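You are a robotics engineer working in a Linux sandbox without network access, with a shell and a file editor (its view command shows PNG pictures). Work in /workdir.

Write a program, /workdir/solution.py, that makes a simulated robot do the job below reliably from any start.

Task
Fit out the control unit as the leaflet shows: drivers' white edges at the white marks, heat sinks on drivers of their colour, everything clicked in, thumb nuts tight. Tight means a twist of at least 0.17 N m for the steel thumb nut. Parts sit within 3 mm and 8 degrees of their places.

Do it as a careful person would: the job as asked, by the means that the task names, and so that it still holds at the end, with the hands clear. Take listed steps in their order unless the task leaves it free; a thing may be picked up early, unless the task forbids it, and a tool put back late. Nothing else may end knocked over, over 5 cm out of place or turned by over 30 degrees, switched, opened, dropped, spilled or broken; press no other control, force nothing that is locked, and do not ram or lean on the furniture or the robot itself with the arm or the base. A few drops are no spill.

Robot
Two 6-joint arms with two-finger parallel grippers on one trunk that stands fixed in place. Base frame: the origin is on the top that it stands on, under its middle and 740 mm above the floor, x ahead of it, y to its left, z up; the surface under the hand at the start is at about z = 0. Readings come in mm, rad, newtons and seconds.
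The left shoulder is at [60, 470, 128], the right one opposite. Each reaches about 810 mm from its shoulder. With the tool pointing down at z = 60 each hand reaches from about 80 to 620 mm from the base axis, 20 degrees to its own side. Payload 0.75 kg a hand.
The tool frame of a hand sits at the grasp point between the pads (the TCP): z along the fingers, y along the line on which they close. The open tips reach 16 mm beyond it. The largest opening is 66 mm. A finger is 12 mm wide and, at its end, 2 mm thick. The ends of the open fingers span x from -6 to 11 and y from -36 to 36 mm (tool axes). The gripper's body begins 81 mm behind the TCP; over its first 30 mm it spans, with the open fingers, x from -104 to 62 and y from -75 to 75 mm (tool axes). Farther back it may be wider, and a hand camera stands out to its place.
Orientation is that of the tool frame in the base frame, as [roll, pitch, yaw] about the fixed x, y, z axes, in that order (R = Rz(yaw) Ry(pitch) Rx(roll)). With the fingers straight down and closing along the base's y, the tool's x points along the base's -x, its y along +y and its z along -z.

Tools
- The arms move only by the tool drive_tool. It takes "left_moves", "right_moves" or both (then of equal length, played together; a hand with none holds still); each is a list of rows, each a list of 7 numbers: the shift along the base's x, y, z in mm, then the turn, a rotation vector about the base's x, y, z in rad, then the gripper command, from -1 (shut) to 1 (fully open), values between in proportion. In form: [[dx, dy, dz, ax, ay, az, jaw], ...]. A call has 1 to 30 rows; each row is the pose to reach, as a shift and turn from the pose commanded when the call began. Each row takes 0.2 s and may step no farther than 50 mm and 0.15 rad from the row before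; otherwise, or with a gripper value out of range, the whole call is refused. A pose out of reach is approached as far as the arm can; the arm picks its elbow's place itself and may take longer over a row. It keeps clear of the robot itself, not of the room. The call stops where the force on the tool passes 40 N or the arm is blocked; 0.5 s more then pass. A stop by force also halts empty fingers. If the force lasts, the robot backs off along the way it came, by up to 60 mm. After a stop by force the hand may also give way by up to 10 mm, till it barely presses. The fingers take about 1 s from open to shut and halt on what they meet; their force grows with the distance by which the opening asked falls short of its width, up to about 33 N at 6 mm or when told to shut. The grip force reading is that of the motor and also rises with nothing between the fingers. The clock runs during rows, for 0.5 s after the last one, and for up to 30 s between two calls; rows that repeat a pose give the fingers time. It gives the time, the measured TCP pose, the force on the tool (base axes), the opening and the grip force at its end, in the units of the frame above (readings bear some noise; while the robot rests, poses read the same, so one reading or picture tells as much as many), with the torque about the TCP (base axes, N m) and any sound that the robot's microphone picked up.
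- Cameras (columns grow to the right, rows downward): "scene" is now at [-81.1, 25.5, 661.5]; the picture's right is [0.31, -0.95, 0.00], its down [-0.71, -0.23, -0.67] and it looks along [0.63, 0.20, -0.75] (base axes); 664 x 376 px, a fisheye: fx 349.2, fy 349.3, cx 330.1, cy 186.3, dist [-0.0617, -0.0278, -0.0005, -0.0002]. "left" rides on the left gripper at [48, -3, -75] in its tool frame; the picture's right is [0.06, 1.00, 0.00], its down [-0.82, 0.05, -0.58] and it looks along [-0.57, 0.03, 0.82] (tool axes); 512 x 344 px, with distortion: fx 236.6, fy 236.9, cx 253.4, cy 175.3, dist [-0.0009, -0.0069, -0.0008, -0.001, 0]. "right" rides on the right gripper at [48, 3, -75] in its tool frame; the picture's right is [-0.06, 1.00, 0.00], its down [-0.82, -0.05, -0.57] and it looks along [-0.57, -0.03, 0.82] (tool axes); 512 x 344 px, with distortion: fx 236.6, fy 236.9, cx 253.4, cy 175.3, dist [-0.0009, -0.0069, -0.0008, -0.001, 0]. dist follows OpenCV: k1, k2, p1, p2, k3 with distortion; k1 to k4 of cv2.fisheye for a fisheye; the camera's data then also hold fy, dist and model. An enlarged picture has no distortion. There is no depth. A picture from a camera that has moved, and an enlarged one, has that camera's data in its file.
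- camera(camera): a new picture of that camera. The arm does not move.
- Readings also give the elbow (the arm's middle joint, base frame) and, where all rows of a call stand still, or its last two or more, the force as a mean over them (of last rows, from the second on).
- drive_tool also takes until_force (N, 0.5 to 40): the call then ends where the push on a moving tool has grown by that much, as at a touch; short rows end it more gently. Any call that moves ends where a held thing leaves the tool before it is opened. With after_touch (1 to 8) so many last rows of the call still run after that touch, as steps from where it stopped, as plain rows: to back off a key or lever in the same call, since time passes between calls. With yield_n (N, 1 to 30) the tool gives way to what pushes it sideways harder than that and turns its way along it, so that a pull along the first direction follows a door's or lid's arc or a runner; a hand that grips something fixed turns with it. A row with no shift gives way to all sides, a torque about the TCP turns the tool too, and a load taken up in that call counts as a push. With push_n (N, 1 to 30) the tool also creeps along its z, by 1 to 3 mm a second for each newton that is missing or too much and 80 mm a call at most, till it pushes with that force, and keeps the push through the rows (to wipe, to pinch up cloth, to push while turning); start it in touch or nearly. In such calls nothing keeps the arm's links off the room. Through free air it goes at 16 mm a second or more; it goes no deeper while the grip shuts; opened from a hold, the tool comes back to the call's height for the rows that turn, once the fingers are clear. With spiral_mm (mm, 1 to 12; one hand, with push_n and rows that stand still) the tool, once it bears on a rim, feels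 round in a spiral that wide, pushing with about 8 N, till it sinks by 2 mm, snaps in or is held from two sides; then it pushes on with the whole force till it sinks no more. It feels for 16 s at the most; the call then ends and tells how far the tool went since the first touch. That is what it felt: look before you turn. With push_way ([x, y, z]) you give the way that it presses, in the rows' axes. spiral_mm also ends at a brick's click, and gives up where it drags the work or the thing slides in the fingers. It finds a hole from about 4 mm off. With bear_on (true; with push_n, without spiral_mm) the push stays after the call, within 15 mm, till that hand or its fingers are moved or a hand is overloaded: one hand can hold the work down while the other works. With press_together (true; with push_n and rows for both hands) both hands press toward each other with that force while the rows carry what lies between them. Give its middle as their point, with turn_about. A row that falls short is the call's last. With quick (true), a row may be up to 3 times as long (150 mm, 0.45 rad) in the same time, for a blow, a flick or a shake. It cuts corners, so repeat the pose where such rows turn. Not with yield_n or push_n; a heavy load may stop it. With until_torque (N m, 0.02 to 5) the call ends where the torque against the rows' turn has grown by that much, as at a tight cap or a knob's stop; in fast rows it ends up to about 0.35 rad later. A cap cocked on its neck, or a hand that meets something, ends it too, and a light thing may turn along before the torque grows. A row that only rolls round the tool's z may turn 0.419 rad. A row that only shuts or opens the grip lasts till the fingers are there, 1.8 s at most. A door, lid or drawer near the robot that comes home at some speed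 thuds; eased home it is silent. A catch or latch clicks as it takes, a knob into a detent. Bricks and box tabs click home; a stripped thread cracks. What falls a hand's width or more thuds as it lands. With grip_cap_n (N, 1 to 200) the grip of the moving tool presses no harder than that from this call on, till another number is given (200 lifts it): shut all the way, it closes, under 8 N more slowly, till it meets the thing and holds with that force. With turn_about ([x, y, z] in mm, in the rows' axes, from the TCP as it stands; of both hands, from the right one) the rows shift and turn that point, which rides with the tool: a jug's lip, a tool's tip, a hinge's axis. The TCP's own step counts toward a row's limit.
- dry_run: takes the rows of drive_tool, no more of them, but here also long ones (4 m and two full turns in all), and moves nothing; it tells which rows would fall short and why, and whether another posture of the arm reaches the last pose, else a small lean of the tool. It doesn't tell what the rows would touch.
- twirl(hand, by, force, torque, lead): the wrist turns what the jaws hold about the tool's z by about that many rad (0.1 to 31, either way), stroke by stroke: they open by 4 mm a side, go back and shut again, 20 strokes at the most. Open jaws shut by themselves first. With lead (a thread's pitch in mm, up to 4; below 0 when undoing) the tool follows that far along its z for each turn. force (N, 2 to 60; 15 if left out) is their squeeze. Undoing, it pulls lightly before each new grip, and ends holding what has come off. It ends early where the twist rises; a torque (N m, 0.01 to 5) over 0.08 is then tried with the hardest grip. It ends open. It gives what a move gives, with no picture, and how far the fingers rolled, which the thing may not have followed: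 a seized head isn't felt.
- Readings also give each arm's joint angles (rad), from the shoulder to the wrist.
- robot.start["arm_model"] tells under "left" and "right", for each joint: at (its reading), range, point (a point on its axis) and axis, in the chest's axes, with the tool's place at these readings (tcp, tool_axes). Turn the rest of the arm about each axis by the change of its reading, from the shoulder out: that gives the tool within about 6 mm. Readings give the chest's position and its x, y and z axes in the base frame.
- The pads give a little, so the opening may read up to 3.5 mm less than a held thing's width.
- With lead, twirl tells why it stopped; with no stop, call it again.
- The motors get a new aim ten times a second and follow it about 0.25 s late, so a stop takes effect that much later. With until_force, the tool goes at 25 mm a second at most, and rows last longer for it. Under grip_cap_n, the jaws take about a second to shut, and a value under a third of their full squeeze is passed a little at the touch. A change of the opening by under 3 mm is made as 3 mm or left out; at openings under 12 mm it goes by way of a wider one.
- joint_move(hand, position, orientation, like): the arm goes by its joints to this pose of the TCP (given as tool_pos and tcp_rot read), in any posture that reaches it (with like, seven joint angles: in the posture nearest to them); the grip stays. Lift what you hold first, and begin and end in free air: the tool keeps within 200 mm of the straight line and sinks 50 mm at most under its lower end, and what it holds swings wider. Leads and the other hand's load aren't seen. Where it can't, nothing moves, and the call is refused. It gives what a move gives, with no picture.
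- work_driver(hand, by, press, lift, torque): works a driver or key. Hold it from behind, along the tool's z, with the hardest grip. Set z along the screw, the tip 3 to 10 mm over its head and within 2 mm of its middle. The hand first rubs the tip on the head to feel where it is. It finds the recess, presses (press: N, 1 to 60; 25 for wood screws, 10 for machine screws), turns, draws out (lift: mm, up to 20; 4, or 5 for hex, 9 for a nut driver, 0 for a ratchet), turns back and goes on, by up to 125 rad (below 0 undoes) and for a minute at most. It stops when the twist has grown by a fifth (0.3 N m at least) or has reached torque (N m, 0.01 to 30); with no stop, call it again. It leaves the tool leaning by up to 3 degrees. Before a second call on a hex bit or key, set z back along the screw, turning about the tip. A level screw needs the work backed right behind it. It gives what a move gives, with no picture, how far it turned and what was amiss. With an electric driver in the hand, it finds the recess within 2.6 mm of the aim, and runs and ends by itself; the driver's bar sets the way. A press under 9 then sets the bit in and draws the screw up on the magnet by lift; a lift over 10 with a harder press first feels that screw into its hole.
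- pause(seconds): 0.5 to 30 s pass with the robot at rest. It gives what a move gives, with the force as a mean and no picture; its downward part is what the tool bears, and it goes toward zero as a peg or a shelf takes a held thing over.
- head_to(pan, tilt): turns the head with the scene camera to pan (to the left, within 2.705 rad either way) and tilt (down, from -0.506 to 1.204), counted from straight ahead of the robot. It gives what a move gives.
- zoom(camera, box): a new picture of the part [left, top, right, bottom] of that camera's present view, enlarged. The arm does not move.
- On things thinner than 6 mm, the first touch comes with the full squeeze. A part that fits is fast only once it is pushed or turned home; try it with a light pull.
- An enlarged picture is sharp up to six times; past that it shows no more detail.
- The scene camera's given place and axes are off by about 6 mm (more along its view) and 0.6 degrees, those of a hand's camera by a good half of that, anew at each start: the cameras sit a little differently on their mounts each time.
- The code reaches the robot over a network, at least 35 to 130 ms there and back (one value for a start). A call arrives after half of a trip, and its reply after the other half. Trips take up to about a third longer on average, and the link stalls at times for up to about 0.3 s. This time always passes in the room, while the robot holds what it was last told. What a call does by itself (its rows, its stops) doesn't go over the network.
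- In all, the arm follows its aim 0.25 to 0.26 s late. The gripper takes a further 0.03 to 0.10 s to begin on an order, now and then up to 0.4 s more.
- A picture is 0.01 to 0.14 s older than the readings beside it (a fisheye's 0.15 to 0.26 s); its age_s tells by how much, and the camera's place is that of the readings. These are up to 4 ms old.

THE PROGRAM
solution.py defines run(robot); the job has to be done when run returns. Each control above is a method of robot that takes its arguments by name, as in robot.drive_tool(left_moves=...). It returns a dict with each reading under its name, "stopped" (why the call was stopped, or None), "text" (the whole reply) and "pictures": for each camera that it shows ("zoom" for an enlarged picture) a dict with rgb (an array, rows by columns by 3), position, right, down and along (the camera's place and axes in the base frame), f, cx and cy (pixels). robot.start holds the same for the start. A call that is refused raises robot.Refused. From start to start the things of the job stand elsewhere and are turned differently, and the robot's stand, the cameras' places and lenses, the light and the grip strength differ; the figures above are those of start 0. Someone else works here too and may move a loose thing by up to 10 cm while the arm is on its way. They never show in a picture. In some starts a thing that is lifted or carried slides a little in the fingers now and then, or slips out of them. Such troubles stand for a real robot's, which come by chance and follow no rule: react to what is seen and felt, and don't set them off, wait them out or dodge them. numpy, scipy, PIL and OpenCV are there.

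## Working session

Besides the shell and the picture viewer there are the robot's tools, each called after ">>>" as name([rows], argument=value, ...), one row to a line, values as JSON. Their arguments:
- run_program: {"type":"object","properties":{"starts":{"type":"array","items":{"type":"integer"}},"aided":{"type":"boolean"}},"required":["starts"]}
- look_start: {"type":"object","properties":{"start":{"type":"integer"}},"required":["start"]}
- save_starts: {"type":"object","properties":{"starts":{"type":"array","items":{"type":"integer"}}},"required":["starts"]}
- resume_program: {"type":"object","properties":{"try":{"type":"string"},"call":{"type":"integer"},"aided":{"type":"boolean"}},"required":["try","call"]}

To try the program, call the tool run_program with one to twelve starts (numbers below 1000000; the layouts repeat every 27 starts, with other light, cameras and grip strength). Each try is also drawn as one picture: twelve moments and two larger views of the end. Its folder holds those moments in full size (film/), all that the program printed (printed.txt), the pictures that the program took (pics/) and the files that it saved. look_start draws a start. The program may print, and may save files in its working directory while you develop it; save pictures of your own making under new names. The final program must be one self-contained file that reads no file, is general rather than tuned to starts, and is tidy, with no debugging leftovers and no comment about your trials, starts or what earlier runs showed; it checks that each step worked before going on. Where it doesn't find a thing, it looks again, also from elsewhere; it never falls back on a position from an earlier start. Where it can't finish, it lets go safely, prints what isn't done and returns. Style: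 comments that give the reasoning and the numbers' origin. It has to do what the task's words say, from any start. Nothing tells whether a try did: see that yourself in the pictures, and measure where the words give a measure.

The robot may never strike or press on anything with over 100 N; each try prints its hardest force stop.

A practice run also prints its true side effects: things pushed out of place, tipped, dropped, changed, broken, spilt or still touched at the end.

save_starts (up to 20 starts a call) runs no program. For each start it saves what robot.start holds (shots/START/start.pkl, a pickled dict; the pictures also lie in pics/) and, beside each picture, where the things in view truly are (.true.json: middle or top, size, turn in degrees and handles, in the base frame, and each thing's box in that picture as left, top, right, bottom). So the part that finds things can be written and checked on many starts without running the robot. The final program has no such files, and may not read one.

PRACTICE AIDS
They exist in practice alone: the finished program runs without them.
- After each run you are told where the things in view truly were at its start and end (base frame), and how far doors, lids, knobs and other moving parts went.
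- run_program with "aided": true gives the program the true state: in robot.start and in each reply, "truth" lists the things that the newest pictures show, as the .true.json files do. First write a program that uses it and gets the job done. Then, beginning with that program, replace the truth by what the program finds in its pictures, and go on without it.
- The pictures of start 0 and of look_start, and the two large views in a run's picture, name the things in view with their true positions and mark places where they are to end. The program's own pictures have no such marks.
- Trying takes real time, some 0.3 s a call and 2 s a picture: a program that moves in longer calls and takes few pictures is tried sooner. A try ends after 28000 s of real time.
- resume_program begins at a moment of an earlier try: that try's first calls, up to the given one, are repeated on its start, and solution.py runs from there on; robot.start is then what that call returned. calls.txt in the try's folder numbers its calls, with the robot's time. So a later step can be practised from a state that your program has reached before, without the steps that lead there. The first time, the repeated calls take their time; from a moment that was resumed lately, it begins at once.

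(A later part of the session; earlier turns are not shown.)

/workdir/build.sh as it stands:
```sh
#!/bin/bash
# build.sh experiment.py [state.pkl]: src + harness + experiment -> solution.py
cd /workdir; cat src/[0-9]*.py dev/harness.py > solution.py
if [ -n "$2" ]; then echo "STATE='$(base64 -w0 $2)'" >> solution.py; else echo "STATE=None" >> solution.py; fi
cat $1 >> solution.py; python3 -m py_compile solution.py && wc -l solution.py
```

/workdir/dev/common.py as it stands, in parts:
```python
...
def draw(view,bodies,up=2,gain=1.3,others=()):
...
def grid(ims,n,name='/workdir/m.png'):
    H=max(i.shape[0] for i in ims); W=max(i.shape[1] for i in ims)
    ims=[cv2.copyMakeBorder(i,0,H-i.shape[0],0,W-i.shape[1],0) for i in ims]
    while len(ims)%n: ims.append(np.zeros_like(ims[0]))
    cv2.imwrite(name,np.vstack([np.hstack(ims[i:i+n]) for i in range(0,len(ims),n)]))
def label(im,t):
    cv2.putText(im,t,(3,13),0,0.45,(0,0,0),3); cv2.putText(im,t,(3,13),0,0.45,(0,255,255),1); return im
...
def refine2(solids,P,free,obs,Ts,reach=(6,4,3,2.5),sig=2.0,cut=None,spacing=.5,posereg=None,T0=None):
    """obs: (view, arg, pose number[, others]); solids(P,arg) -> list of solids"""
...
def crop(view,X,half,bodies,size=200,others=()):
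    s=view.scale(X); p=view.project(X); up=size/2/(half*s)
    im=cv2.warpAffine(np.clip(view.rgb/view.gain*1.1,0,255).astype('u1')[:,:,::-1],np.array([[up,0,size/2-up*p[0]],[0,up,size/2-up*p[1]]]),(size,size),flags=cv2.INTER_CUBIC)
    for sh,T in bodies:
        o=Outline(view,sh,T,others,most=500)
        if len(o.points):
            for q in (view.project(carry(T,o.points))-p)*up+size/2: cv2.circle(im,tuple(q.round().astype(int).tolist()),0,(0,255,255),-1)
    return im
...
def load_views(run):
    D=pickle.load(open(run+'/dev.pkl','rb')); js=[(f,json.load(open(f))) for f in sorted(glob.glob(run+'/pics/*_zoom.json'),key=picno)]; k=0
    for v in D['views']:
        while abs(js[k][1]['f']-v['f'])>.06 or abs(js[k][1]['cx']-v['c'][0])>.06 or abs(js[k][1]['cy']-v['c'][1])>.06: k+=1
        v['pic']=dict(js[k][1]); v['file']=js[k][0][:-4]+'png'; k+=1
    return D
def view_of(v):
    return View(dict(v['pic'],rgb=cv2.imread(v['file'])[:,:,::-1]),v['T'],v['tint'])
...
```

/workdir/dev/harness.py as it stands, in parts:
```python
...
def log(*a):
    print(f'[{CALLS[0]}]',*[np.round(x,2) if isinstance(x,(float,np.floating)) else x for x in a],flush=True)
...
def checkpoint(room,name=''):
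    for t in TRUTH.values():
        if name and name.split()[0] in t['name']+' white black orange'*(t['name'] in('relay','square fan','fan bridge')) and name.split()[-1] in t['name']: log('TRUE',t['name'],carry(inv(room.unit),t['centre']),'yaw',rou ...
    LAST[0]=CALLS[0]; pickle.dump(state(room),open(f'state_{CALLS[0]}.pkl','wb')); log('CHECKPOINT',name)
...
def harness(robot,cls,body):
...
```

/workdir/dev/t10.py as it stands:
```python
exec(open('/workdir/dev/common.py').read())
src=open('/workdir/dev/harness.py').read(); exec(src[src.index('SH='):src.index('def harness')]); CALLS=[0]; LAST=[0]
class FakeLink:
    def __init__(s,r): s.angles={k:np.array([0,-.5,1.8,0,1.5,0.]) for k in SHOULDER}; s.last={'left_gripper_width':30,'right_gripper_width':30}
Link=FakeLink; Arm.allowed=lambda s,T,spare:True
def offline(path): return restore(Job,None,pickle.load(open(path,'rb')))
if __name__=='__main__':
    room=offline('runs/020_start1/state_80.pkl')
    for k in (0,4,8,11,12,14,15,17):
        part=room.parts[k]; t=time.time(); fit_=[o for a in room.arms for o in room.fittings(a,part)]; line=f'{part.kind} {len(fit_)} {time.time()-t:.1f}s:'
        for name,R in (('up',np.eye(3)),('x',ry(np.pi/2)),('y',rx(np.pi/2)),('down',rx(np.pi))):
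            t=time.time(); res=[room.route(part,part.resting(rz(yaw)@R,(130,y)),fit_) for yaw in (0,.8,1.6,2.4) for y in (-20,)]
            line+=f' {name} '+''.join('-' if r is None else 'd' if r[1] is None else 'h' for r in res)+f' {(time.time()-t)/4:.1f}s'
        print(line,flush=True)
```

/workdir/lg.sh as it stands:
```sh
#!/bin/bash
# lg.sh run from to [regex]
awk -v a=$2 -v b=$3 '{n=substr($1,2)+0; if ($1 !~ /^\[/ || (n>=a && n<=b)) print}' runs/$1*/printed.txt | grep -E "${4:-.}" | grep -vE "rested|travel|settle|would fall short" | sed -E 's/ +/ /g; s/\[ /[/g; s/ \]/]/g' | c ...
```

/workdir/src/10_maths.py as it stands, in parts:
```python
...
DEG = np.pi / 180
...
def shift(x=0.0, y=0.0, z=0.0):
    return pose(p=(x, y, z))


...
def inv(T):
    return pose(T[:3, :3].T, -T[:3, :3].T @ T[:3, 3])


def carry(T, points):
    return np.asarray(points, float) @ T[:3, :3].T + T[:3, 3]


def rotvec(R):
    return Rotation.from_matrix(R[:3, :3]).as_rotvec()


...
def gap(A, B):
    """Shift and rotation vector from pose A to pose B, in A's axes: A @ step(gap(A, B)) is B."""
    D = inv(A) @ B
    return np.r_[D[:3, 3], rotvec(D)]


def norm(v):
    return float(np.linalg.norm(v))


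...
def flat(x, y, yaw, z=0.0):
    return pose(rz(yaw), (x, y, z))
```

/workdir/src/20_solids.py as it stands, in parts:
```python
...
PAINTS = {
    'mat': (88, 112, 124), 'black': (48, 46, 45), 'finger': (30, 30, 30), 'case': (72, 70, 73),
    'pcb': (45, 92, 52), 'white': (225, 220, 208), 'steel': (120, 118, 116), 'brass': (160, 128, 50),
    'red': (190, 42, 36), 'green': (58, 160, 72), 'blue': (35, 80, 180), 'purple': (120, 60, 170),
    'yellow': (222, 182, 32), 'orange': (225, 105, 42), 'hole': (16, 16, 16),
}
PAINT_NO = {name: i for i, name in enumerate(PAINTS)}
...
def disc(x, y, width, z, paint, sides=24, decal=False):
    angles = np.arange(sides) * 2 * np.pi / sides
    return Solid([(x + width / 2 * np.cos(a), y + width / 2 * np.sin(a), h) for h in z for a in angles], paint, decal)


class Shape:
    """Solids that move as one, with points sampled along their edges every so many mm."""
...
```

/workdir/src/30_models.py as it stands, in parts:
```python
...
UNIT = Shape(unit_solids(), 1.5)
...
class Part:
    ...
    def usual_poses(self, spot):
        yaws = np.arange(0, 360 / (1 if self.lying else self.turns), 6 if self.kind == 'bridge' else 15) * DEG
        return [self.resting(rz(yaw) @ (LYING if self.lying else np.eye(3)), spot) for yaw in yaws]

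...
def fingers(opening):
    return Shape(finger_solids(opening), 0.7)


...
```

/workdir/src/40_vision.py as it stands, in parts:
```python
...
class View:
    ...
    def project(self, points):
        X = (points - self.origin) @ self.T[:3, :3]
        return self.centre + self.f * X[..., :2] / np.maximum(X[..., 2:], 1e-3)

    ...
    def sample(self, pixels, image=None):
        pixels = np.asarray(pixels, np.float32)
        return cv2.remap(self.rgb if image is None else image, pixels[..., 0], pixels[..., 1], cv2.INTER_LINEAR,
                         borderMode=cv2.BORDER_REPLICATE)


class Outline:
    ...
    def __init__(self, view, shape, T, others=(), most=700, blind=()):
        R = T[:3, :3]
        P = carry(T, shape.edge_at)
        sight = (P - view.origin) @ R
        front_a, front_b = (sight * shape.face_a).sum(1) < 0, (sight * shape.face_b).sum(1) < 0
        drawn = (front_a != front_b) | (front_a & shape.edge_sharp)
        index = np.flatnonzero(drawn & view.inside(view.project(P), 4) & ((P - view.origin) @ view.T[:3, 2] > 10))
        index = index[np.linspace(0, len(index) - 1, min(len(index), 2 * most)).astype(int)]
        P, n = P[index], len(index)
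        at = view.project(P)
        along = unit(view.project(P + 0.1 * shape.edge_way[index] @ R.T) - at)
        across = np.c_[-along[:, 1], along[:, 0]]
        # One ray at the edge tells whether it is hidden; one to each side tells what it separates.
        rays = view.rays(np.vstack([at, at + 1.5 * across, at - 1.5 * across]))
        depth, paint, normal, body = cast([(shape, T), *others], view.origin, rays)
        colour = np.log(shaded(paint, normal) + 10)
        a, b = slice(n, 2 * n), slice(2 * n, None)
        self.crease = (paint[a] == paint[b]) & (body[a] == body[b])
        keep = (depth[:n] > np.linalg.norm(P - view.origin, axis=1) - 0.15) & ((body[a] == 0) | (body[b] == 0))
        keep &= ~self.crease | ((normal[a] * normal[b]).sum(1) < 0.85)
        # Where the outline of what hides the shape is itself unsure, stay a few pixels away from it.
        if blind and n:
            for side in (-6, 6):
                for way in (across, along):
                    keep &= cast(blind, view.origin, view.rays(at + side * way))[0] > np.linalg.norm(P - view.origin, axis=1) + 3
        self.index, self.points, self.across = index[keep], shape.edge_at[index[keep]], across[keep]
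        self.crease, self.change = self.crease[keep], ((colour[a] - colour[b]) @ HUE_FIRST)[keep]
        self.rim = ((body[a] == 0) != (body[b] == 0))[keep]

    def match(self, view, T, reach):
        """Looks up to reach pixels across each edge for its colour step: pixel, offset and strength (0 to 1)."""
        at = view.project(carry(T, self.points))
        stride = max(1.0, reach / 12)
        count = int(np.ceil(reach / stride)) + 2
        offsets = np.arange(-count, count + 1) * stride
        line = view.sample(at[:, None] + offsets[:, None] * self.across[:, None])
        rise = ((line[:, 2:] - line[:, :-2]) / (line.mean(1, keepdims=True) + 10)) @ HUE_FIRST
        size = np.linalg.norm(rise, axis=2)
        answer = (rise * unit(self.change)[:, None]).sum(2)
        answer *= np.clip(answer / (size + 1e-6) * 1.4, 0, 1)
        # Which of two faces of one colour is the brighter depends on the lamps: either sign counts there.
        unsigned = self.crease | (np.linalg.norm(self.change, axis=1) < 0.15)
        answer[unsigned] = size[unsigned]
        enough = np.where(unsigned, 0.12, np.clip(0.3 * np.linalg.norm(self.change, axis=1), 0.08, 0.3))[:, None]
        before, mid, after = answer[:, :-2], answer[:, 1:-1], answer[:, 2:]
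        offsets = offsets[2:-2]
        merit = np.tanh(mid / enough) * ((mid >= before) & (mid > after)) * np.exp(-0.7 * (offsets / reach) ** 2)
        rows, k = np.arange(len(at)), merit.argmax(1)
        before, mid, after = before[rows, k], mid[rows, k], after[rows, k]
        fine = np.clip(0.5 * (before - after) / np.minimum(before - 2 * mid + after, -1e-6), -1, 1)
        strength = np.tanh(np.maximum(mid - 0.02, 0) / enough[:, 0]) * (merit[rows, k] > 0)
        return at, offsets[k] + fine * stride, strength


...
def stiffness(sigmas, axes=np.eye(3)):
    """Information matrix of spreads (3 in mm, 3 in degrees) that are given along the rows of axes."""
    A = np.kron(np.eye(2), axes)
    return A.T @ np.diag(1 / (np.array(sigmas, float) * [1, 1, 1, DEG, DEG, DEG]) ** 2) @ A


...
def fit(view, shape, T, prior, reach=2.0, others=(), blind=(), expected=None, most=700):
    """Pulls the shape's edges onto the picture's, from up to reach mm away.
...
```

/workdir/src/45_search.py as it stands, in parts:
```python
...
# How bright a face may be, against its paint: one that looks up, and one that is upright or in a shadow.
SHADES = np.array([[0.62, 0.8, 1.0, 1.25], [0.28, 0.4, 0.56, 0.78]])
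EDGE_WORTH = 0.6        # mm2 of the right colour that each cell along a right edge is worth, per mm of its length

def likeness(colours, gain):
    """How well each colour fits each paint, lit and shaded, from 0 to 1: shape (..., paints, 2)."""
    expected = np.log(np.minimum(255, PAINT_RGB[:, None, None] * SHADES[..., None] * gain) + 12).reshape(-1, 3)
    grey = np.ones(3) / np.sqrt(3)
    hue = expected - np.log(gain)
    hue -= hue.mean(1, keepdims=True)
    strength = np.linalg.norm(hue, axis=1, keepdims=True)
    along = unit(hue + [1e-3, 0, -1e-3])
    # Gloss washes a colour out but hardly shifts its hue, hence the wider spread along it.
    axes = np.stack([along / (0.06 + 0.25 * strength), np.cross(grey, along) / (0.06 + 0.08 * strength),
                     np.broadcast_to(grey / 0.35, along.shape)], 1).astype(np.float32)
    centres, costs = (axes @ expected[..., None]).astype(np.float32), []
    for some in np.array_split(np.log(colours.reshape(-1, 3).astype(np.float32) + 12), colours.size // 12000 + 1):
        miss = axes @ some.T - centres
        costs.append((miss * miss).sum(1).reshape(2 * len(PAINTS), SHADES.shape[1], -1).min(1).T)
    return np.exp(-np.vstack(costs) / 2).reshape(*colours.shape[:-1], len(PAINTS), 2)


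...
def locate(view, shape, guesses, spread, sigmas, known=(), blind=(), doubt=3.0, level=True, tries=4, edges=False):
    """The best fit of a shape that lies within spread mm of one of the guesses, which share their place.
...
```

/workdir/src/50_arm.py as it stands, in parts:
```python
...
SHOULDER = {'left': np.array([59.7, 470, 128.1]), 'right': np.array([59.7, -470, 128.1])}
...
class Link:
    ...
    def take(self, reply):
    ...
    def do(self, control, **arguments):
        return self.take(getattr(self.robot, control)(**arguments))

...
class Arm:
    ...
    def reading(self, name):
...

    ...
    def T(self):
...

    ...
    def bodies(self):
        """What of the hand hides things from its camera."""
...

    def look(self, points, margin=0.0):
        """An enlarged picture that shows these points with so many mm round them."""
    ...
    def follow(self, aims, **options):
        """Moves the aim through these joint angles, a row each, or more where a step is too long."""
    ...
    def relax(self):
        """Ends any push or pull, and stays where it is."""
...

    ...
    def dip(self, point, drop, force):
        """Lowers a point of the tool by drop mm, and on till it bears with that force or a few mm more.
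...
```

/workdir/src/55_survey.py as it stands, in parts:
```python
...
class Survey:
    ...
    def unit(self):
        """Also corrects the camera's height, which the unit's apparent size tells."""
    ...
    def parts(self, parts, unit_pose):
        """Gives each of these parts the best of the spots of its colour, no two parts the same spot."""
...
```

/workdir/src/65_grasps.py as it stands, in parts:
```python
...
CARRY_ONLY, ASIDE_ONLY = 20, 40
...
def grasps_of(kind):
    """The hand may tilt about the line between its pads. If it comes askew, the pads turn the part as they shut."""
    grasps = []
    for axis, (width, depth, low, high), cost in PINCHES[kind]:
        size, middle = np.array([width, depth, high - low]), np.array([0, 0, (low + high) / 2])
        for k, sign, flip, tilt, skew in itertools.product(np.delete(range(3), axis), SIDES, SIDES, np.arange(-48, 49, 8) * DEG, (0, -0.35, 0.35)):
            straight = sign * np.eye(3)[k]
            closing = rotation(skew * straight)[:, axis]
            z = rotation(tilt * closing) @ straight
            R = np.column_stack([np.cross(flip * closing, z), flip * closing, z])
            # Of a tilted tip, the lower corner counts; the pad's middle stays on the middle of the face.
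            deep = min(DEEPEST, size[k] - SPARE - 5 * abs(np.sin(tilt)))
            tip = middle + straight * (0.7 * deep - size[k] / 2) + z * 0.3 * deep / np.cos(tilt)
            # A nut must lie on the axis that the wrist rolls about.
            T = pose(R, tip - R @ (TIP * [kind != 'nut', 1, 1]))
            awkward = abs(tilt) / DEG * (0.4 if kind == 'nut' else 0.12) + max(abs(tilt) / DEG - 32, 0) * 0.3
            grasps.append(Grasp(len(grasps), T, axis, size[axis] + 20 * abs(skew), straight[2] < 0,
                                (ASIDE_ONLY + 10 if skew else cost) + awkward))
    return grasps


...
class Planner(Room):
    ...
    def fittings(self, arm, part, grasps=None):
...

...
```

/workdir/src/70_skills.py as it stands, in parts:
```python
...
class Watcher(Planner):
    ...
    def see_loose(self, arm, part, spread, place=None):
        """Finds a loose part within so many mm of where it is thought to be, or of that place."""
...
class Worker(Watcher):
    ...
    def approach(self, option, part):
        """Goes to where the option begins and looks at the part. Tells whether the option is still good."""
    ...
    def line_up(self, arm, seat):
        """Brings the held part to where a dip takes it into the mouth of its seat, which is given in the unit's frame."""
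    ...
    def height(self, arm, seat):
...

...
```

>>> resume_program(try="031_start1", call=80, aided=true)

```text
start 1: the program ran to its end; ended at 222 s after 43 calls; force stops 0; side effects: none; picture: runs/033_start1/film.png
truly, at the start (base frame, mm): control unit middle [314.0, 46.0, 47.0], turned -174.0 degrees; fan bridge middle [384.0, 280.0, 7.0], turned -92.0 degrees; red motor driver middle [166.0, 261.0, 7.0], turned -22.0 degrees; green motor driver middle [180.0, 460.0, 7.0], turned 167.0 degrees; blue motor driver middle [147.0, 182.0, 7.0], turned -118.0 degrees; purple motor driver middle [97.0, 348.0, 7.0], turned 133.0 degrees; red heat sink middle [297.0, 353.0, 7.0], turned 80.0 degrees; green heat sink middle [240.0, 157.0, 7.0], turned -134.0 degrees; blue heat sink middle [221.0, 452.0, 7.0], turned 165.0 degrees; purple heat sink middle [308.0, 150.0, 7.0], turned -20.0 degrees; red blade fuse middle [366.0, -286.0, 3.0], turned 149.0 degrees; blue blade fuse middle [340.0, -93.0, 3.0], turned -143.0 degrees; yellow blade fuse middle [186.0, -63.0, 3.0], turned -167.0 degrees; relay middle [217.0, -302.0, 15.0], turned -95.0 degrees; green terminal block middle [127.0, -354.0, 6.0], turned -167.0 degrees; orange terminal block middle [152.0, -196.0, 6.0], turned 56.0 degrees
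truly, at the end (base frame, mm): control unit middle [314.0, 46.0, 47.0], turned -174.0 degrees; fan bridge middle [316.0, 24.0, 83.0], turned 6.0 degrees; red motor driver middle [166.0, 261.0, 7.0], turned -22.0 degrees; green motor driver middle [180.0, 460.0, 7.0], turned 167.0 degrees; blue motor driver middle [147.0, 182.0, 7.0], turned -118.0 degrees; purple motor driver middle [97.0, 348.0, 7.0], turned 133.0 degrees; red heat sink middle [297.0, 353.0, 7.0], turned 80.0 degrees; green heat sink middle [240.0, 157.0, 7.0], turned -134.0 degrees; blue heat sink middle [221.0, 452.0, 7.0], turned 165.0 degrees; red blade fuse middle [366.0, -286.0, 3.0], turned 149.0 degrees; blue blade fuse middle [340.0, -93.0, 3.0], turned -143.0 degrees; yellow blade fuse middle [186.0, -63.0, 3.0], turned -167.0 degrees; relay middle [217.0, -302.0, 15.0], turned -95.0 degrees; green terminal block middle [127.0, -354.0, 6.0], turned -167.0 degrees; orange terminal block middle [152.0, -196.0, 6.0], turned 56.0 degrees; steel thumb nut middle [391.0, -172.0, 7.0], turned 92.0 degrees
14] opening 49.0
[92]    before 0.73
[92]   travel left 1 22 18.94
[94]   miss [-1.22 -2.15  0.   -4.01 -1.76  0.02] 42.05
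[95]       rested [-1.84 -5.29  8.42 -1.95 -4.75 -1.62]
[95]     settle [ 1.62 -0.03 -0.22] [ 0.14 -0.05  0.  ]
[95]     trim [-6.37  4.03  0.56]
[96]     trim [1.   4.26 2.56]
[97]   unit 0.86 464 [-0.25  0.17 -0.07 -0.03 -0.02 -0.01] z -0.07
[97]   held orange bridge 0.76 538 [-0.09 -0.09  0.02 -0.24 -0.2   0.23] opening 49.0
[97]    before 0.73
[97]   miss [ 0.1   0.72  0.    0.21 -0.22  0.16] 4.08
[97]   miss [ 0.1   0.72  0.    0.21 -0.22  0.16] 4.08
[97]     trim [1.81 2.76 2.65]
[98]     trim [-0.04 -5.56  2.67]
[99]     trim [-0.18 -1.81  2.7 ]
[100]     trim [-0.46 -1.41  2.94]
[101]   unit 0.85 480 [ 0.26 -0.04 -0.04 -0.01 -0.07 -0.  ] z -0.11
[101]   held orange bridge 0.76 537 [-0.1  -0.03  0.   -0.04 -0.11  0.29] opening 49.0
[101]    before 0.74
[101]   miss [-0.09 -0.28 -0.    0.13 -0.19  0.17] 0.77
[102]   height [ 0.27 -0.07 13.25 -0.06 -0.4   0.18] [-1.6, 2.3, 1.2]
[102]   height [ 0.27 -0.07 13.25 -0.06 -0.4   0.18] [-1.6, 2.3, 1.2]
[102]   height [ 0.27 -0.07 13.25 -0.06 -0.4   0.18] [-1.6, 2.3, 1.2]
[103]   height [-0.11  0.43  8.55 -0.06 -0.27  0.12] [0.8, -1.7, 2.9]
[104]   height [-0.08 -0.3   2.24 -0.06 -0.27  0.12] [1.4, -1.8, 2.6]
[105]   height [ 0.34 -0.58 -0.68 -0.26 -0.37 -0.11] [-6.6, 9.6, -0.3]
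[106]   height [ 0.35 -0.61 -0.69 -0.37 -0.42 -0.11] [-2.6, 3.8, 5.3]
[107]   height [-0.15  0.89 -0.34  0.15 -0.3  -0.09] [-1.4, 2.1, 8.0]
[108]     press 4 [-5.3, 9.6, 3.3] [312.37  22.24  76.29]
[109]     press 8 [-0.8, 1.3, 13.5] [312.37  22.34  76.29]
[112]       rested [ 0.81 -5.48 12.65  2.12 -8.12  0.02]
[113]   unit 0.52 1544 [ 0.23  0.3  -0.13 -0.08 -0.05  0.02] z -0.24
[113]    seated scores [0.76 0.77 0.17 0.78 0.76 0.77 0.77]
[113]   seated orange bridge 0.76 577 [ 0.17  0.71  0.44  0.08 -0.33 -0.04]
[114] TRUE fan bridge [-4.52 21.05 83.29] yaw -180 tilt 0
[114] CHECKPOINT orange bridge
[114] PLAN steel nut 3 right 0 6.4 7.22 right 6.4 7.4
[114]   travel left 1 22 29.1
[117]   travel right 1 41 30
[123]   see steel nut 2 0.56 0.03 [ 388.89 -174.86   11.39] moved [ 4.82 -3.01  2.79] tilt 0.72
EXC ['Traceback (most recent call last):', 'File "solution.py", line 2090, in harness', 'File "solution.py", line 2099, in body', 'File "solution.py", line 1968, in fetch', 'File "solution.py", line 1738, in approach', '<run_path>.Lost: the steel nut is not where it was']
[123] END real 57.38 cpu 6.25 sim 222.0
```

```bash
cd /workdir; rm -f m.png; cat > dev/t18.py <<'E'
exec(open('/workdir/dev/t10.py').read().split("if __name__")[0])
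run='runs/033_start1'; D=load_views(run); room=offline('runs/033_start1/state_114.pkl'); part=room.parts[15]; ims=[]
v=D['views'][-1]; view=view_of(v); arm=room.arms[1]
arm.look=lambda *a:view; arm.bodies=lambda:[(fingers(round(v['opening']*2)/2),v['tool'])]
print(part.T[:3,3], view.gain)
place=carry(part.T,part.shape.middle)
found=locate(view,part.shape,part.usual_poses(place*[1,1,0]),25,[4,4,1.5,1,1,10],[],arm.bodies())
print(found.T[:3,3],found.score,found.share)
ims=[cv2.imread(v['file']),draw(view,[(part.shape,found.T)],1)]
for X in ([0,0,13],[7,0,13],[-7,0,13],[0,7,13],[0,-7,13]):
    p=view.project(carry(found.T,[X])); print(X,view.sample(p[None])[0,0]/view.gain)
grid(ims,2)
E
python3 dev/t18.py
```

```text
[ 384.494 -171.983    2.099] [1.151 1.134 1.056]
[ 388.56  -174.632    4.407] 0.5484632235073249 0.033990236086266064
[0, 0, 13] [57.247 55.043 53.426]
[7, 0, 13] [221.373 224.624 241.082]
[-7, 0, 13] [221.232 224.739 241.399]
[0, 7, 13] [221.565 224.858 241.487]
[0, -7, 13] [221.428 224.774 241.322]
```

View /workdir/m.png

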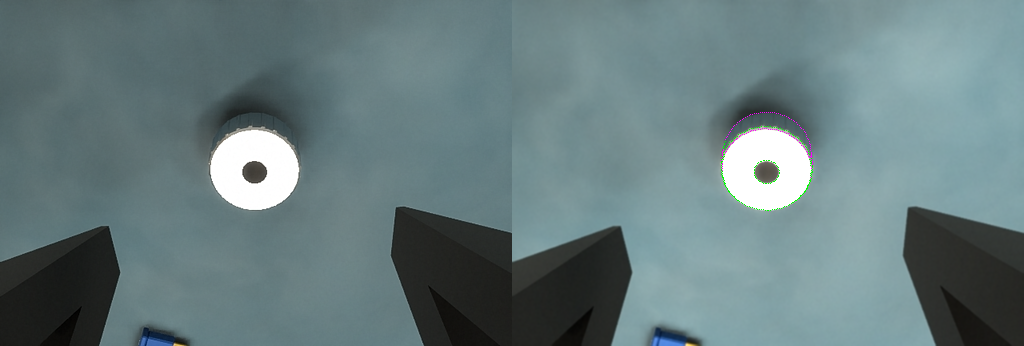

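```bash
cd /workdir; python3 - <<'E'
exec(open('/workdir/dev/common.py').read())
for s in range(20):
    seen={};nuts={}
    for f in glob.glob(f'shots/{s}/pics/*.true.json'):
        d=json.load(open(f)); d=d if isinstance(d,list) else d.get('things',d)
        for t in d:
            seen[t['name']]=t
            if 'nut' in t['name']: nuts[tuple(t['centre'][:2])]=1
    u=seen['control unit']; U=flat(*u['centre'][:2],u['yaw']*DEG); line=f'{s:2d}'
    for x in(-95,95,0):
        p=carry(U,[x,22,0]); line+=f'  {p[:2].round().astype(int)} '+' '.join(f'{k[0]}{norm((p-SHOULDER[k])[:2]):4.0f}' for k in SHOULDER)
    print(line,' nuts',[f'{int(n[0])},{int(n[1])}:{norm(np.array(n)-SHOULDER["right"][:2]):.0f}' for n in nuts], seen.get('square fan',{}).get('centre'))
print([t for t in seen.values() if 'nut' in t['name']])
for z in (100,89,4): print(np.sqrt(605.9**2-(z+200-128.1)**2), np.sqrt(604**2-(z+200-128.1)**2))
E
```

```text
 0  [482 111] l 554 r 718  [292 111] l 428 r 626  [387 111] l 486 r 667  nuts ['484,-8:627'] None
 1  [411  34] l 560 r 614  [222  14] l 484 r 511  [316  24] l 514 r 557  nuts [] None
 2  [284 192] l 357 r 699  [469 146] l 521 r 740  [376 169] l 437 r 713  nuts ['384,-171:441', '484,-243:481'] [123.0, -225.0, 8.0]
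 3  [390 -15] l 587 r 562  [404 174] l 454 r 730  [397  80] l 516 r 645  nuts [] None
 4  [379 144] l 456 r 693  [383 -46] l 608 r 533  [381  49] l 529 r 611  nuts [] None
 5  [360 189] l 411 r 724  [356  -1] l 557 r 555  [358  94] l 480 r 638  nuts ['424,-75:537', '336,-254:351'] None
 6  [203  78] l 418 r 566  [333 216] l 373 r 739  [268 147] l 384 r 651  nuts [] None
 7  [387 201] l 424 r 746  [371  11] l 554 r 573  [379 106] l 484 r 659  nuts ['354,-235:377'] None
 8  [291 245] l 323 r 751  [291  55] l 475 r 574  [291 150] l 395 r 662  nuts ['330,-36:511', '268,-278:283'] None
 9  [346 120] l 452 r 656  [320 -68] l 598 r 479  [333  26] l 521 r 566  nuts ['326,-160:409'] None
10  [334 208] l 379 r 731  [334  18] l 529 r 560  [334 113] l 450 r 644  nuts ['322,-162:405', '469,-248:466'] None
11  [227  39] l 462 r 536  [417  29] l 568 r 614  [322  34] l 509 r 568  nuts [] None
12  [390 117] l 483 r 674  [201 131] l 367 r 617  [295 124] l 419 r 639  nuts ['400,-51:540'] None
13  [350  35] l 523 r 583  [162   9] l 472 r 490  [256  22] l 489 r 530  nuts ['405,-285:392'] None
14  [341  45] l 510 r 587  [ 341 -145] l 676 r 430  [341 -50] l 591 r 505  nuts [] None
15  [390 235] l 406 r 778  [301  67] l 470 r 588  [345 151] l 428 r 683  nuts ['330,-116:445', '430,-219:447'] [407.0, -25.0, 8.0]
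16  [331 -82] l 615 r 474  [177  30] l 455 r 514  [254 -26] l 533 r 485  nuts [] None
17  [312  83] l 462 r 608  [ 326 -106] l 635 r 451  [319 -11] l 547 r 527  nuts [] None
18  [196 186] l 315 r 670  [386 180] l 437 r 727  [291 183] l 368 r 693  nuts [] None
19  [ 260 -100] l 605 r 420  [424  -5] l 599 r 591  [342 -53] l 594 r 504  nuts ['395,-355:354', '403,-416:348'] None
[{'name': 'steel thumb nut', 'centre': [403.0, -416.0, 7.0], 'size': [24.0, 24.0, 13.0], 'yaw': -66.0, 'tilt': 0, 'foot_top_z': [0.0, 13.0]}]
581.0036144465885 579.021925318895
584.145529812563 582.174535684961
601.1272743770656 599.212141065249
```

```bash
cd /workdir; cat > dev/sub.py <<'E'
def sub(f,a,b,n=1):
    import glob
    f=glob.glob(f'/workdir/src/{f}*')[0] if f.isdigit() else f
    s=open(f).read(); assert s.count(a)>=1,(f,a); assert n==0 or s.count(a)==1,('many',f,a); open(f,'w').write(s.replace(a,b))
E
python3 - <<'E'
exec(open('dev/sub.py').read())
sub('45',"""SHADES = np.array([[0.62, 0.8, 1.0, 1.25], [0.28, 0.4, 0.56, 0.78]])
""","""SHADES = np.tile([[0.62, 0.8, 1.0, 1.25], [0.28, 0.4, 0.56, 0.78]], (len(PAINTS), 1, 1))
SHADES[PAINT_NO['steel'], 0] = 0.7, 1.0, 1.45, 2.1       # it may mirror a lamp
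""")
sub('45',"reshape(2 * len(PAINTS), SHADES.shape[1], -1)","reshape(2 * len(PAINTS), SHADES.shape[2], -1)")
sub('40',"""        keep = (depth[:n] > np.linalg.norm(P - view.origin, axis=1) - 0.15) & ((body[a] == 0) | (body[b] == 0))
""","""        own, steel = (body == 0) & (paint != PAINT_NO['mat']), paint == PAINT_NO['steel']
        keep = (depth[:n] > np.linalg.norm(P - view.origin, axis=1) - 0.15) & (own[a] | own[b])
""")
sub('40',"""        self.rim = ((body[a] == 0) != (body[b] == 0))[keep]
""","""        # Which of two faces of one colour is the brighter depends on the lamps, and so does the look of steel.
        self.unsigned = self.crease | (np.linalg.norm(self.change, axis=1) < 0.15) | (steel[a] | steel[b])[keep]
""")
sub('40',"""        # Which of two faces of one colour is the brighter depends on the lamps: either sign counts there.
        unsigned = self.crease | (np.linalg.norm(self.change, axis=1) < 0.15)
        answer[unsigned] = size[unsigned]
        enough = np.where(unsigned,""","""        answer[self.unsigned] = size[self.unsigned]
        enough = np.where(self.unsigned,""")
sub('65',"""            awkward = abs(tilt) / DEG * (0.4 if kind == 'nut' else 0.12) + max(abs(tilt) / DEG - 32, 0) * 0.3
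""","""            awkward = abs(tilt) / DEG * 0.12 + max(abs(tilt) / DEG - 32, 0) * 0.3 + CARRY_ONLY * (kind == 'nut' and tilt != 0 and not cost)
""")
E
grep -n "\.rim" src/4*.py
cat > dev/x_nut.py <<'E'
def body(room):
    part=room.parts[15]; part.seat,room.parts[16].seat=room.parts[16].seat,part.seat
    plan=room.plan(part); log(len(plan),plan[0].arm.side,plan[0].grasp.cost)
    arm=plan[0].arm; room.approach(plan[0],part)
    q=arm.aim.copy()
    for r in (-1.6,1.6,0):
        arm.follow([q+np.eye(6)[5]*r]*3); room.see_loose(arm,part,6)
    room.take(plan[0],part)
    option=room.fittings(arm,part,[arm.grasp])[0]; seat=inv(room.unit)@option.T
    room.line_up(arm,seat); room.seat=seat
    room.link.do('pause',seconds=.5); checkpoint(room,'nut above')
    def h(): log('  height', gap(room.unit @ seat, arm.T @ arm.grip) / [1, 1, 1, DEG, DEG, DEG], arm.reading('force'))
    arm.dip(arm.grip[:3,3],room.height(arm,seat)-part.rim,4); h(); arm.dip(arm.grip[:3,3],0,6); h()
    arm.relax(); h()
    room.link.do('pause',seconds=.5); checkpoint(room,'nut on')
    for _ in range(3):
        r=room.link.do('twirl',hand=arm.side,by=12.0,force=15,torque=0.25,lead=1.0); print([l for l in r['text'].split('\n') if not l.startswith(('left_','right_','chest','head'))],arm.q,arm.opening); h()
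        arm.look(carry(room.unit@seat,[0,0,8]),30)
        if r['stopped']: break
def run(robot): harness(robot,Job,body)
E
./build.sh dev/x_nut.py runs/033_start1/state_114.pkl
```

```text
src/45_search.py:54:        self.half, self.rim = int((radius + spread) / self.cell) + 4, int(radius / self.cell) + 3
src/45_search.py:90:        window = (slice(self.half - self.rim, self.half + self.rim + 1),) * 2
src/45_search.py:94:        way = self.points[row + self.rim, column + self.rim] - self.view.origin
2114 solution.py
```

>>> resume_program(try="033_start1", call=114, aided=true)

```text
start 1: the program ran to its end; ended at 335 s after 61 calls; force stops 0; side effects: none; picture: runs/034_start1/film.png
truly, at the start (base frame, mm): control unit middle [314.0, 46.0, 47.0], turned -174.0 degrees; fan bridge middle [384.0, 280.0, 7.0], turned -92.0 degrees; red motor driver middle [166.0, 261.0, 7.0], turned -22.0 degrees; green motor driver middle [180.0, 460.0, 7.0], turned 167.0 degrees; blue motor driver middle [147.0, 182.0, 7.0], turned -118.0 degrees; purple motor driver middle [97.0, 348.0, 7.0], turned 133.0 degrees; red heat sink middle [297.0, 353.0, 7.0], turned 80.0 degrees; green heat sink middle [240.0, 157.0, 7.0], turned -134.0 degrees; blue heat sink middle [221.0, 452.0, 7.0], turned 165.0 degrees; purple heat sink middle [308.0, 150.0, 7.0], turned -20.0 degrees; red blade fuse middle [366.0, -286.0, 3.0], turned 149.0 degrees; blue blade fuse middle [340.0, -93.0, 3.0], turned -143.0 degrees; yellow blade fuse middle [186.0, -63.0, 3.0], turned -167.0 degrees; relay middle [217.0, -302.0, 15.0], turned -95.0 degrees; green terminal block middle [127.0, -354.0, 6.0], turned -167.0 degrees; orange terminal block middle [152.0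, -196.0, 6.0], turned 56.0 degrees
truly, at the end (base frame, mm): control unit middle [315.0, 46.0, 47.0], turned -174.0 degrees; fan bridge middle [317.0, 24.0, 83.0], turned 6.0 degrees; red motor driver middle [166.0, 261.0, 7.0], turned -22.0 degrees; green motor driver middle [180.0, 460.0, 7.0], turned 167.0 degrees; blue motor driver middle [147.0, 182.0, 7.0], turned -118.0 degrees; purple motor driver middle [97.0, 348.0, 7.0], turned 133.0 degrees; red heat sink middle [297.0, 353.0, 7.0], turned 80.0 degrees; green heat sink middle [240.0, 157.0, 7.0], turned -134.0 degrees; blue heat sink middle [221.0, 452.0, 7.0], turned 165.0 degrees; red blade fuse middle [366.0, -286.0, 3.0], turned 149.0 degrees; yellow blade fuse middle [186.0, -63.0, 3.0], turned -167.0 degrees; relay middle [217.0, -302.0, 15.0], turned -95.0 degrees; green terminal block middle [127.0, -354.0, 6.0], turned -167.0 degrees; orange terminal block middle [152.0, -196.0, 6.0], turned 56.0 degrees; steel thumb nut middle [223.0, 40.0, 48.0], turned -86.0 degrees; steel thumb nut middle [438.0, -214.0, 7.0], turned -66.0 degrees
0.09]
[149]   miss [ 0.77  1.82  0.01  1.12  6.05 -0.74] 3.52
[149]   miss [ 0.77  1.82  0.01  1.12  6.05 -0.74] 3.52
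[150]       rested [-0.19  0.64 -4.05 -2.16  1.51 -0.73]
[150]     settle [-0.76 -0.54 -0.97] [-0.06  0.16 -0.05]
[150]     trim [-2.68 -3.23 -0.32]
[151]     trim [-7.21 -9.35  0.48]
[152]     trim [-7.65 -8.74  2.64]
[153]     trim [-6.44 -6.54  4.81]
[154]     trim [-11.72   4.88   9.8 ]
[156]   unit 0.62 585 [ 0.21 -2.93  0.14 -0.16 -0.07 -0.94] z -0.61
[156]   held steel nut 0.84 223 [-0.03  0.07 -0.29  0.98 -1.82 -0.19] opening 22.8
[156]    before 0.43
[156]   miss [-3.3   0.15 -0.   -0.06  1.15  1.71] 0.41
[156]   miss [-3.3   0.15 -0.   -0.06  1.15  1.71] 0.41
[157]       rested [ 0.32 -5.25 -0.14 11.65  2.94 -1.28]
[157]     settle [ 2.49 -0.28 -2.51] [-0.32 -0.57  0.05]
[158]       rested [  0.42   7.12 -12.72   5.74   9.23  -2.46]
[158]     settle [ 0.85 -1.65 -0.2 ] [ 0.11 -0.34 -0.07]
[158]     trim [ 6.48 -5.93 -2.27]
[159]     trim [-2.02  1.14 -0.02]
[160]     trim [-2.95  0.02 -1.87]
[161]     trim [ 0.02  3.94 -1.69]
[162]     trim [-0.37 -1.14 -3.6 ]
[163]   unit 0.56 554 [-0.61  1.97  0.3   0.2  -0.07  1.09] z -0.31
[163]   held steel nut 0.49 225 [ 0.02  0.18 -0.15  0.39  0.01 -0.14] opening 22.8
[163]    before 0.51
[163]   held again 0.86 216 [ 0.68  0.37 -0.63  2.38 -5.41 -1.01]
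[163]   miss [ 1.57  3.03  0.01  1.59  2.95 -1.3 ] 2.88
[163]   miss [ 1.57  3.03  0.01  1.59  2.95 -1.3 ] 2.88
[164]       rested [-1.42 -5.16  7.    1.97 -1.36 -4.4 ]
[164]     settle [ 0.13  1.61 -0.24] [ 0.03 -0.06 -0.14]
[164]     trim [-1.36  7.41 -2.9 ]
[165]     trim [ -9.12 -10.42   0.08]
[166]     trim [ 1.23 -2.76  2.31]
[167]     trim [ 0.17  1.2  -0.05]
[168]   unit 0.55 540 [-0.16  0.01  0.01 -0.1   0.02 -0.09] z -0.3
[168]   held steel nut 0.86 216 [-0.02 -0.38  0.07 -0.06 -0.06 -0.25] opening 22.8
[168]    before 0.86
[168]   miss [ 0.24  0.11  0.   -0.27  0.06  0.1 ] 3.6
[169] CHECKPOINT nut above
[170]   height [ 1.07  0.12 11.61 -0.21 -0.45  0.1 ] [-2.0, -7.9, 5.2]
[171]   height [ 2.6   0.08 10.9  -0.32 -0.46  0.12] [-1.6, -6.5, 2.9]
[172]   height [ 2.88  0.33 10.95 -0.2  -0.56  0.1 ] [0.0, -1.3, -3.4]
[173] CHECKPOINT nut on
[174] STOPPED twirl the grip shut on nothing
['t: 334.6', 'fingers rolled: 2.443', 'strokes: 2', 'stopped: the grip shut on nothing'] [ 1.28  0.4   1.44 -0.16  1.08  2.4 ] 0.0
[174]   height [   6.55   -5.42    8.31   34.46   -7.16 -123.32] [-0.7, -0.7, 0.8]
[175] END real 111.92 cpu 4.35 sim 334.6
```

```bash
cd /workdir; W=150 ./lg.sh 034 114 149 '^\[' | grep -v trim | head -40; rm -f m.png; cat > dev/t19.py <<'E'
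# t19 run state partidx calls: overlay of unit and held part
exec(open('/workdir/dev/t10.py').read().split("if __name__")[0])
run=sys.argv[1]; D=load_views(run); room=offline(sys.argv[2]); ims=[]
for call in map(int,sys.argv[3].split(',')):
    v=[v for v in D['views'] if v['call']==call][-1]; view=view_of(v); F=(fingers(round(v['opening']*2)/2),v['tool'])
    b=[(UNIT,v['unit']),F]+[(p.shape,v['unit']@p.seat) for p in room.parts if p.fitted]
    if v['held'] is not None: b.append((room.parts[v['held']].shape,v['tool']@v['grip']))
    ims.append(label(draw(view,b,1),str(call)))
grid(ims,2)
E
python3 - <<'E'
import pickle
print([v['call'] for v in pickle.load(open('/workdir/runs/034_start1/dev.pkl','rb'))['views']])
E
python3 dev/t19.py runs/034_start1 runs/034_start1/state_169.pkl 149,156,163,168
```

```text
[114] 3 right 0.0
[122] see steel nut 2 0.77 0.53 [385.96 -174.01 10.71] moved [1.89 -2.15 2.11] tilt 0.64
[124] see steel nut 1 0.89 0.52 [387.23 -174. 9.69] moved [1.27 0.01 -1.02] tilt 0.73
[127] see steel nut 1 0.64 0.57 [384.98 -171.92 12.43] moved [-2.25 2.07 2.73] tilt 1.31
[129] see steel nut 1 0.65 0.53 [384.77 -175.03 13.53] moved [-0.21 -3.1 1.1] tilt 0.55
[133] see steel nut 1 0.7 0.59 [385.35 -175.9 12.66] moved [0.58 -0.87 -0.87] tilt 0.86
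[135] at part [0.1 -0.52 0.93 -0.75 -0.32 -0.15] [1.0, 1.8, 2.7]
[136] shut 22.8 33.2 [0.6 -1.09 0.9 -0.47 -0.22 -0.08]
[138] held steel nut 0.87 191 [1.08 -0.19 -2.52 -0.74 -1.37 -0.25] opening 22.8
[138] before 0.25
[139] miss [-3.06 -2.59 0.01 -0.46 4.02 0.08] 40.3
[146] unit 0.66 698 [-0.07 -0.61 -0.57 0.18 0.19 -0.5] z -0.8
[146] held steel nut 0.81 237 [0.86 -0.17 -1.94 -0.73 -3.28 0.16] opening 22.8
[146] before 0.71
[146] miss [-3.4 0.02 -0. -0.19 1.81 0.76] 1.35
[146] miss [-3.4 0.02 -0. -0.19 1.81 0.76] 1.35
[149] unit 0.64 687 [-0.29 1.48 0.07 0.09 0.01 0.6] z -0.73
[149] held steel nut 0.36 239 [0.11 0.09 -0.64 -0.27 -1.12 0.15] opening 22.8
[149] before 0.41
[149] held again 0.81 226 [2.42 0.06 -2.56 0.59 -9.6 -0.09]
[149] miss [0.77 1.82 0.01 1.12 6.05 -0.74] 3.52
[149] miss [0.77 1.82 0.01 1.12 6.05 -0.74] 3.52
[122, 124, 127, 129, 133, 138, 146, 149, 156, 163, 168, 175]
```

View /workdir/m.png

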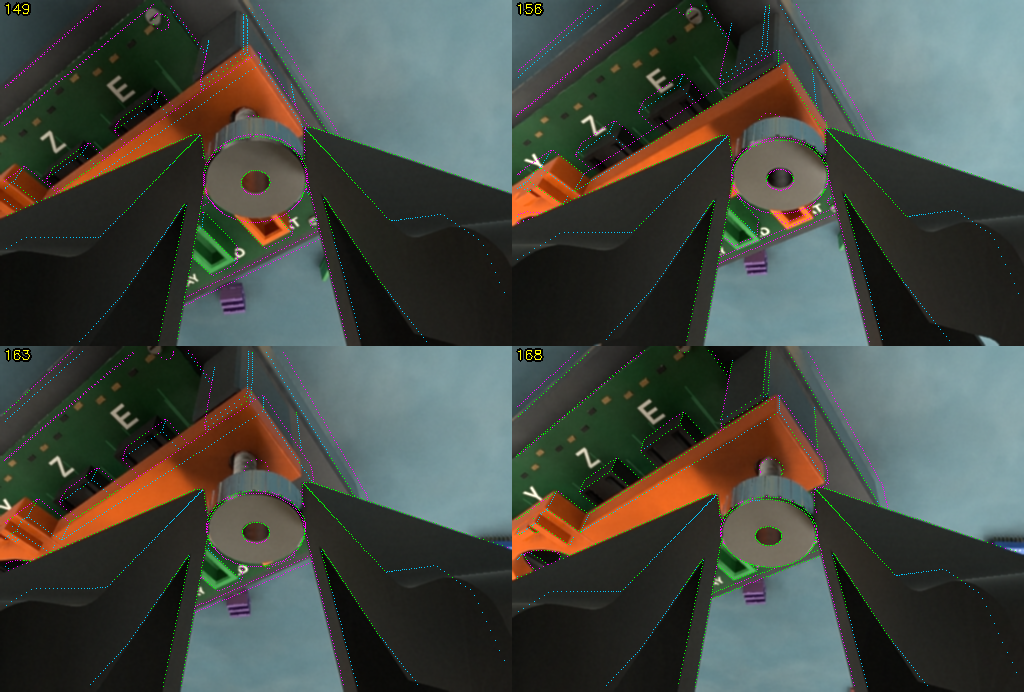

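```bash
cd /workdir; rm -f m.png; cat > dev/geo_nut.py <<'E'
exec(open('/workdir/dev/common.py').read())
D=load_views('runs/034_start1'); vs=[v for v in D['views'] if v['call'] in (122,124,127,129,133)]
def nut(p,arg=None):
    return [disc(0,0,p['D'],(12,13.02),'steel',48,decal=True),disc(0,0,p['D']-.3,(4.5,12.5),'mat'),disc(0,0,p['d'],(12,13.04),'hole',24,decal=True)]
obs=[(view_of(v),0,0,[(fingers(round(v['opening'])),v['tool'])]) for v in vs]
P,Ts=refine2(nut,dict(D=23.6,d=6.6),['D','d'],obs,[shift(386,-174,0)],reach=(14,10,7,5,4,3,2.5),sig=3,posereg=[np.array([.01,.01,.01,1e5,1e5,1e5])])
print(Ts[0][:3,3]); sh=Shape(nut(P),.5)
for ob in obs:
    f=fit(ob[0],sh,Ts[0],stiffness([5,5,5,.1,.1,.1]),1.5,ob[3],ob[3]); print(f.score,f.T[:3,3],ob[0].sample(ob[0].project(carry(f.T,[[7,0,13]]))[None]))
grid([crop(o[0],Ts[0][:3,3]+[0,0,9],20,[(sh,Ts[0])],330) for o in obs],3)
E
python3 dev/geo_nut.py
```

```text
rms 0.285 inl 0.35 D=22.89(0.02) d=6.55(0.03)
[ 386.955 -173.6      1.141]
0.7408778735044746 [ 386.434 -174.023    3.559] [[[95.926 92.64  81.764]]]
0.9089933029726712 [ 386.897 -173.562    0.965] [[[207.06  202.728 189.459]]]
0.5836878498143931 [ 385.784 -172.226    4.287] [[[104.366 101.785  93.572]]]
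0.595434860952324 [ 386.347 -174.016    3.323] [[[93.386 88.216 78.143]]]
0.5980487006722184 [ 386.652 -174.331    2.515] [[[99.791 96.162 86.553]]]
```

View /workdir/m.png

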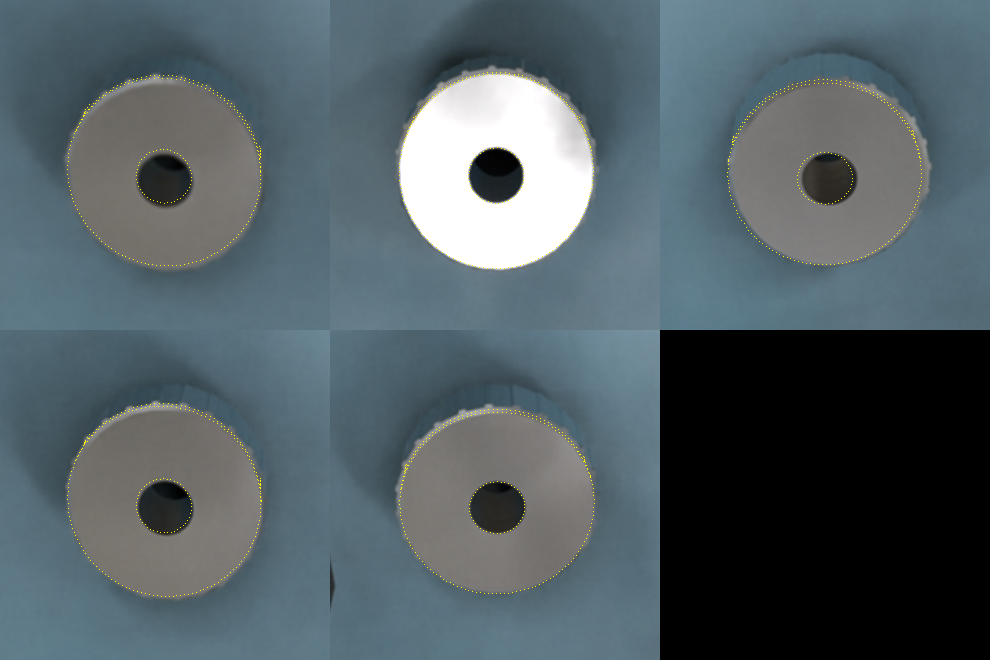

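```bash
cd /workdir; python3 - <<'E'
exec(open('/workdir/dev/common.py').read())
for f in sorted(glob.glob('runs/*/state_*.pkl')):
    d=pickle.load(open(f,'rb'))
    if d['call']<100:
        try: print(f,[ (inv(a['flange'])[:3,3].round(2), (rotvec(inv(a['flange']))/DEG).round(2)) for a in d['arms']])
        except Exception as e: pass
E
grep -n "twirl" -A3 runs/034_start1/calls.txt | head
```

```text
runs/012_start0/state_73.pkl [(array([-0.06,  0.41, -1.25]), array([ 0.08, -0.09,  0.05])), (array([0.22, 1.29, 0.85]), array([-0.09,  0.08, -0.02]))]
runs/013_start0/state_73.pkl [(array([ 0.23,  0.2 , -2.27]), array([ 0.  , -0.07,  0.02])), (array([0.26, 1.1 , 0.56]), array([-0.03,  0.02, -0.01]))]
runs/018_start1/state_81.pkl [(array([ 0.43,  0.28, -1.4 ]), array([ 0.07,  0.04, -0.  ])), (array([0.28, 0.64, 0.14]), array([0.03, 0.11, 0.  ]))]
runs/020_start1/state_80.pkl [(array([ 0.47,  0.35, -1.52]), array([ 0.08,  0.04, -0.  ])), (array([ 0.29,  0.5 , -0.03]), array([-0.  ,  0.04,  0.  ]))]
runs/031_start1/state_80.pkl [(array([ 0.31,  0.08, -0.04]), array([ 0.12,  0.05, -0.  ])), (array([ 0.22, -0.17, -1.02]), array([0.05, 0.04, 0.  ]))]
174:174 334.6 s twirl
175-175 334.7 s zoom
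```

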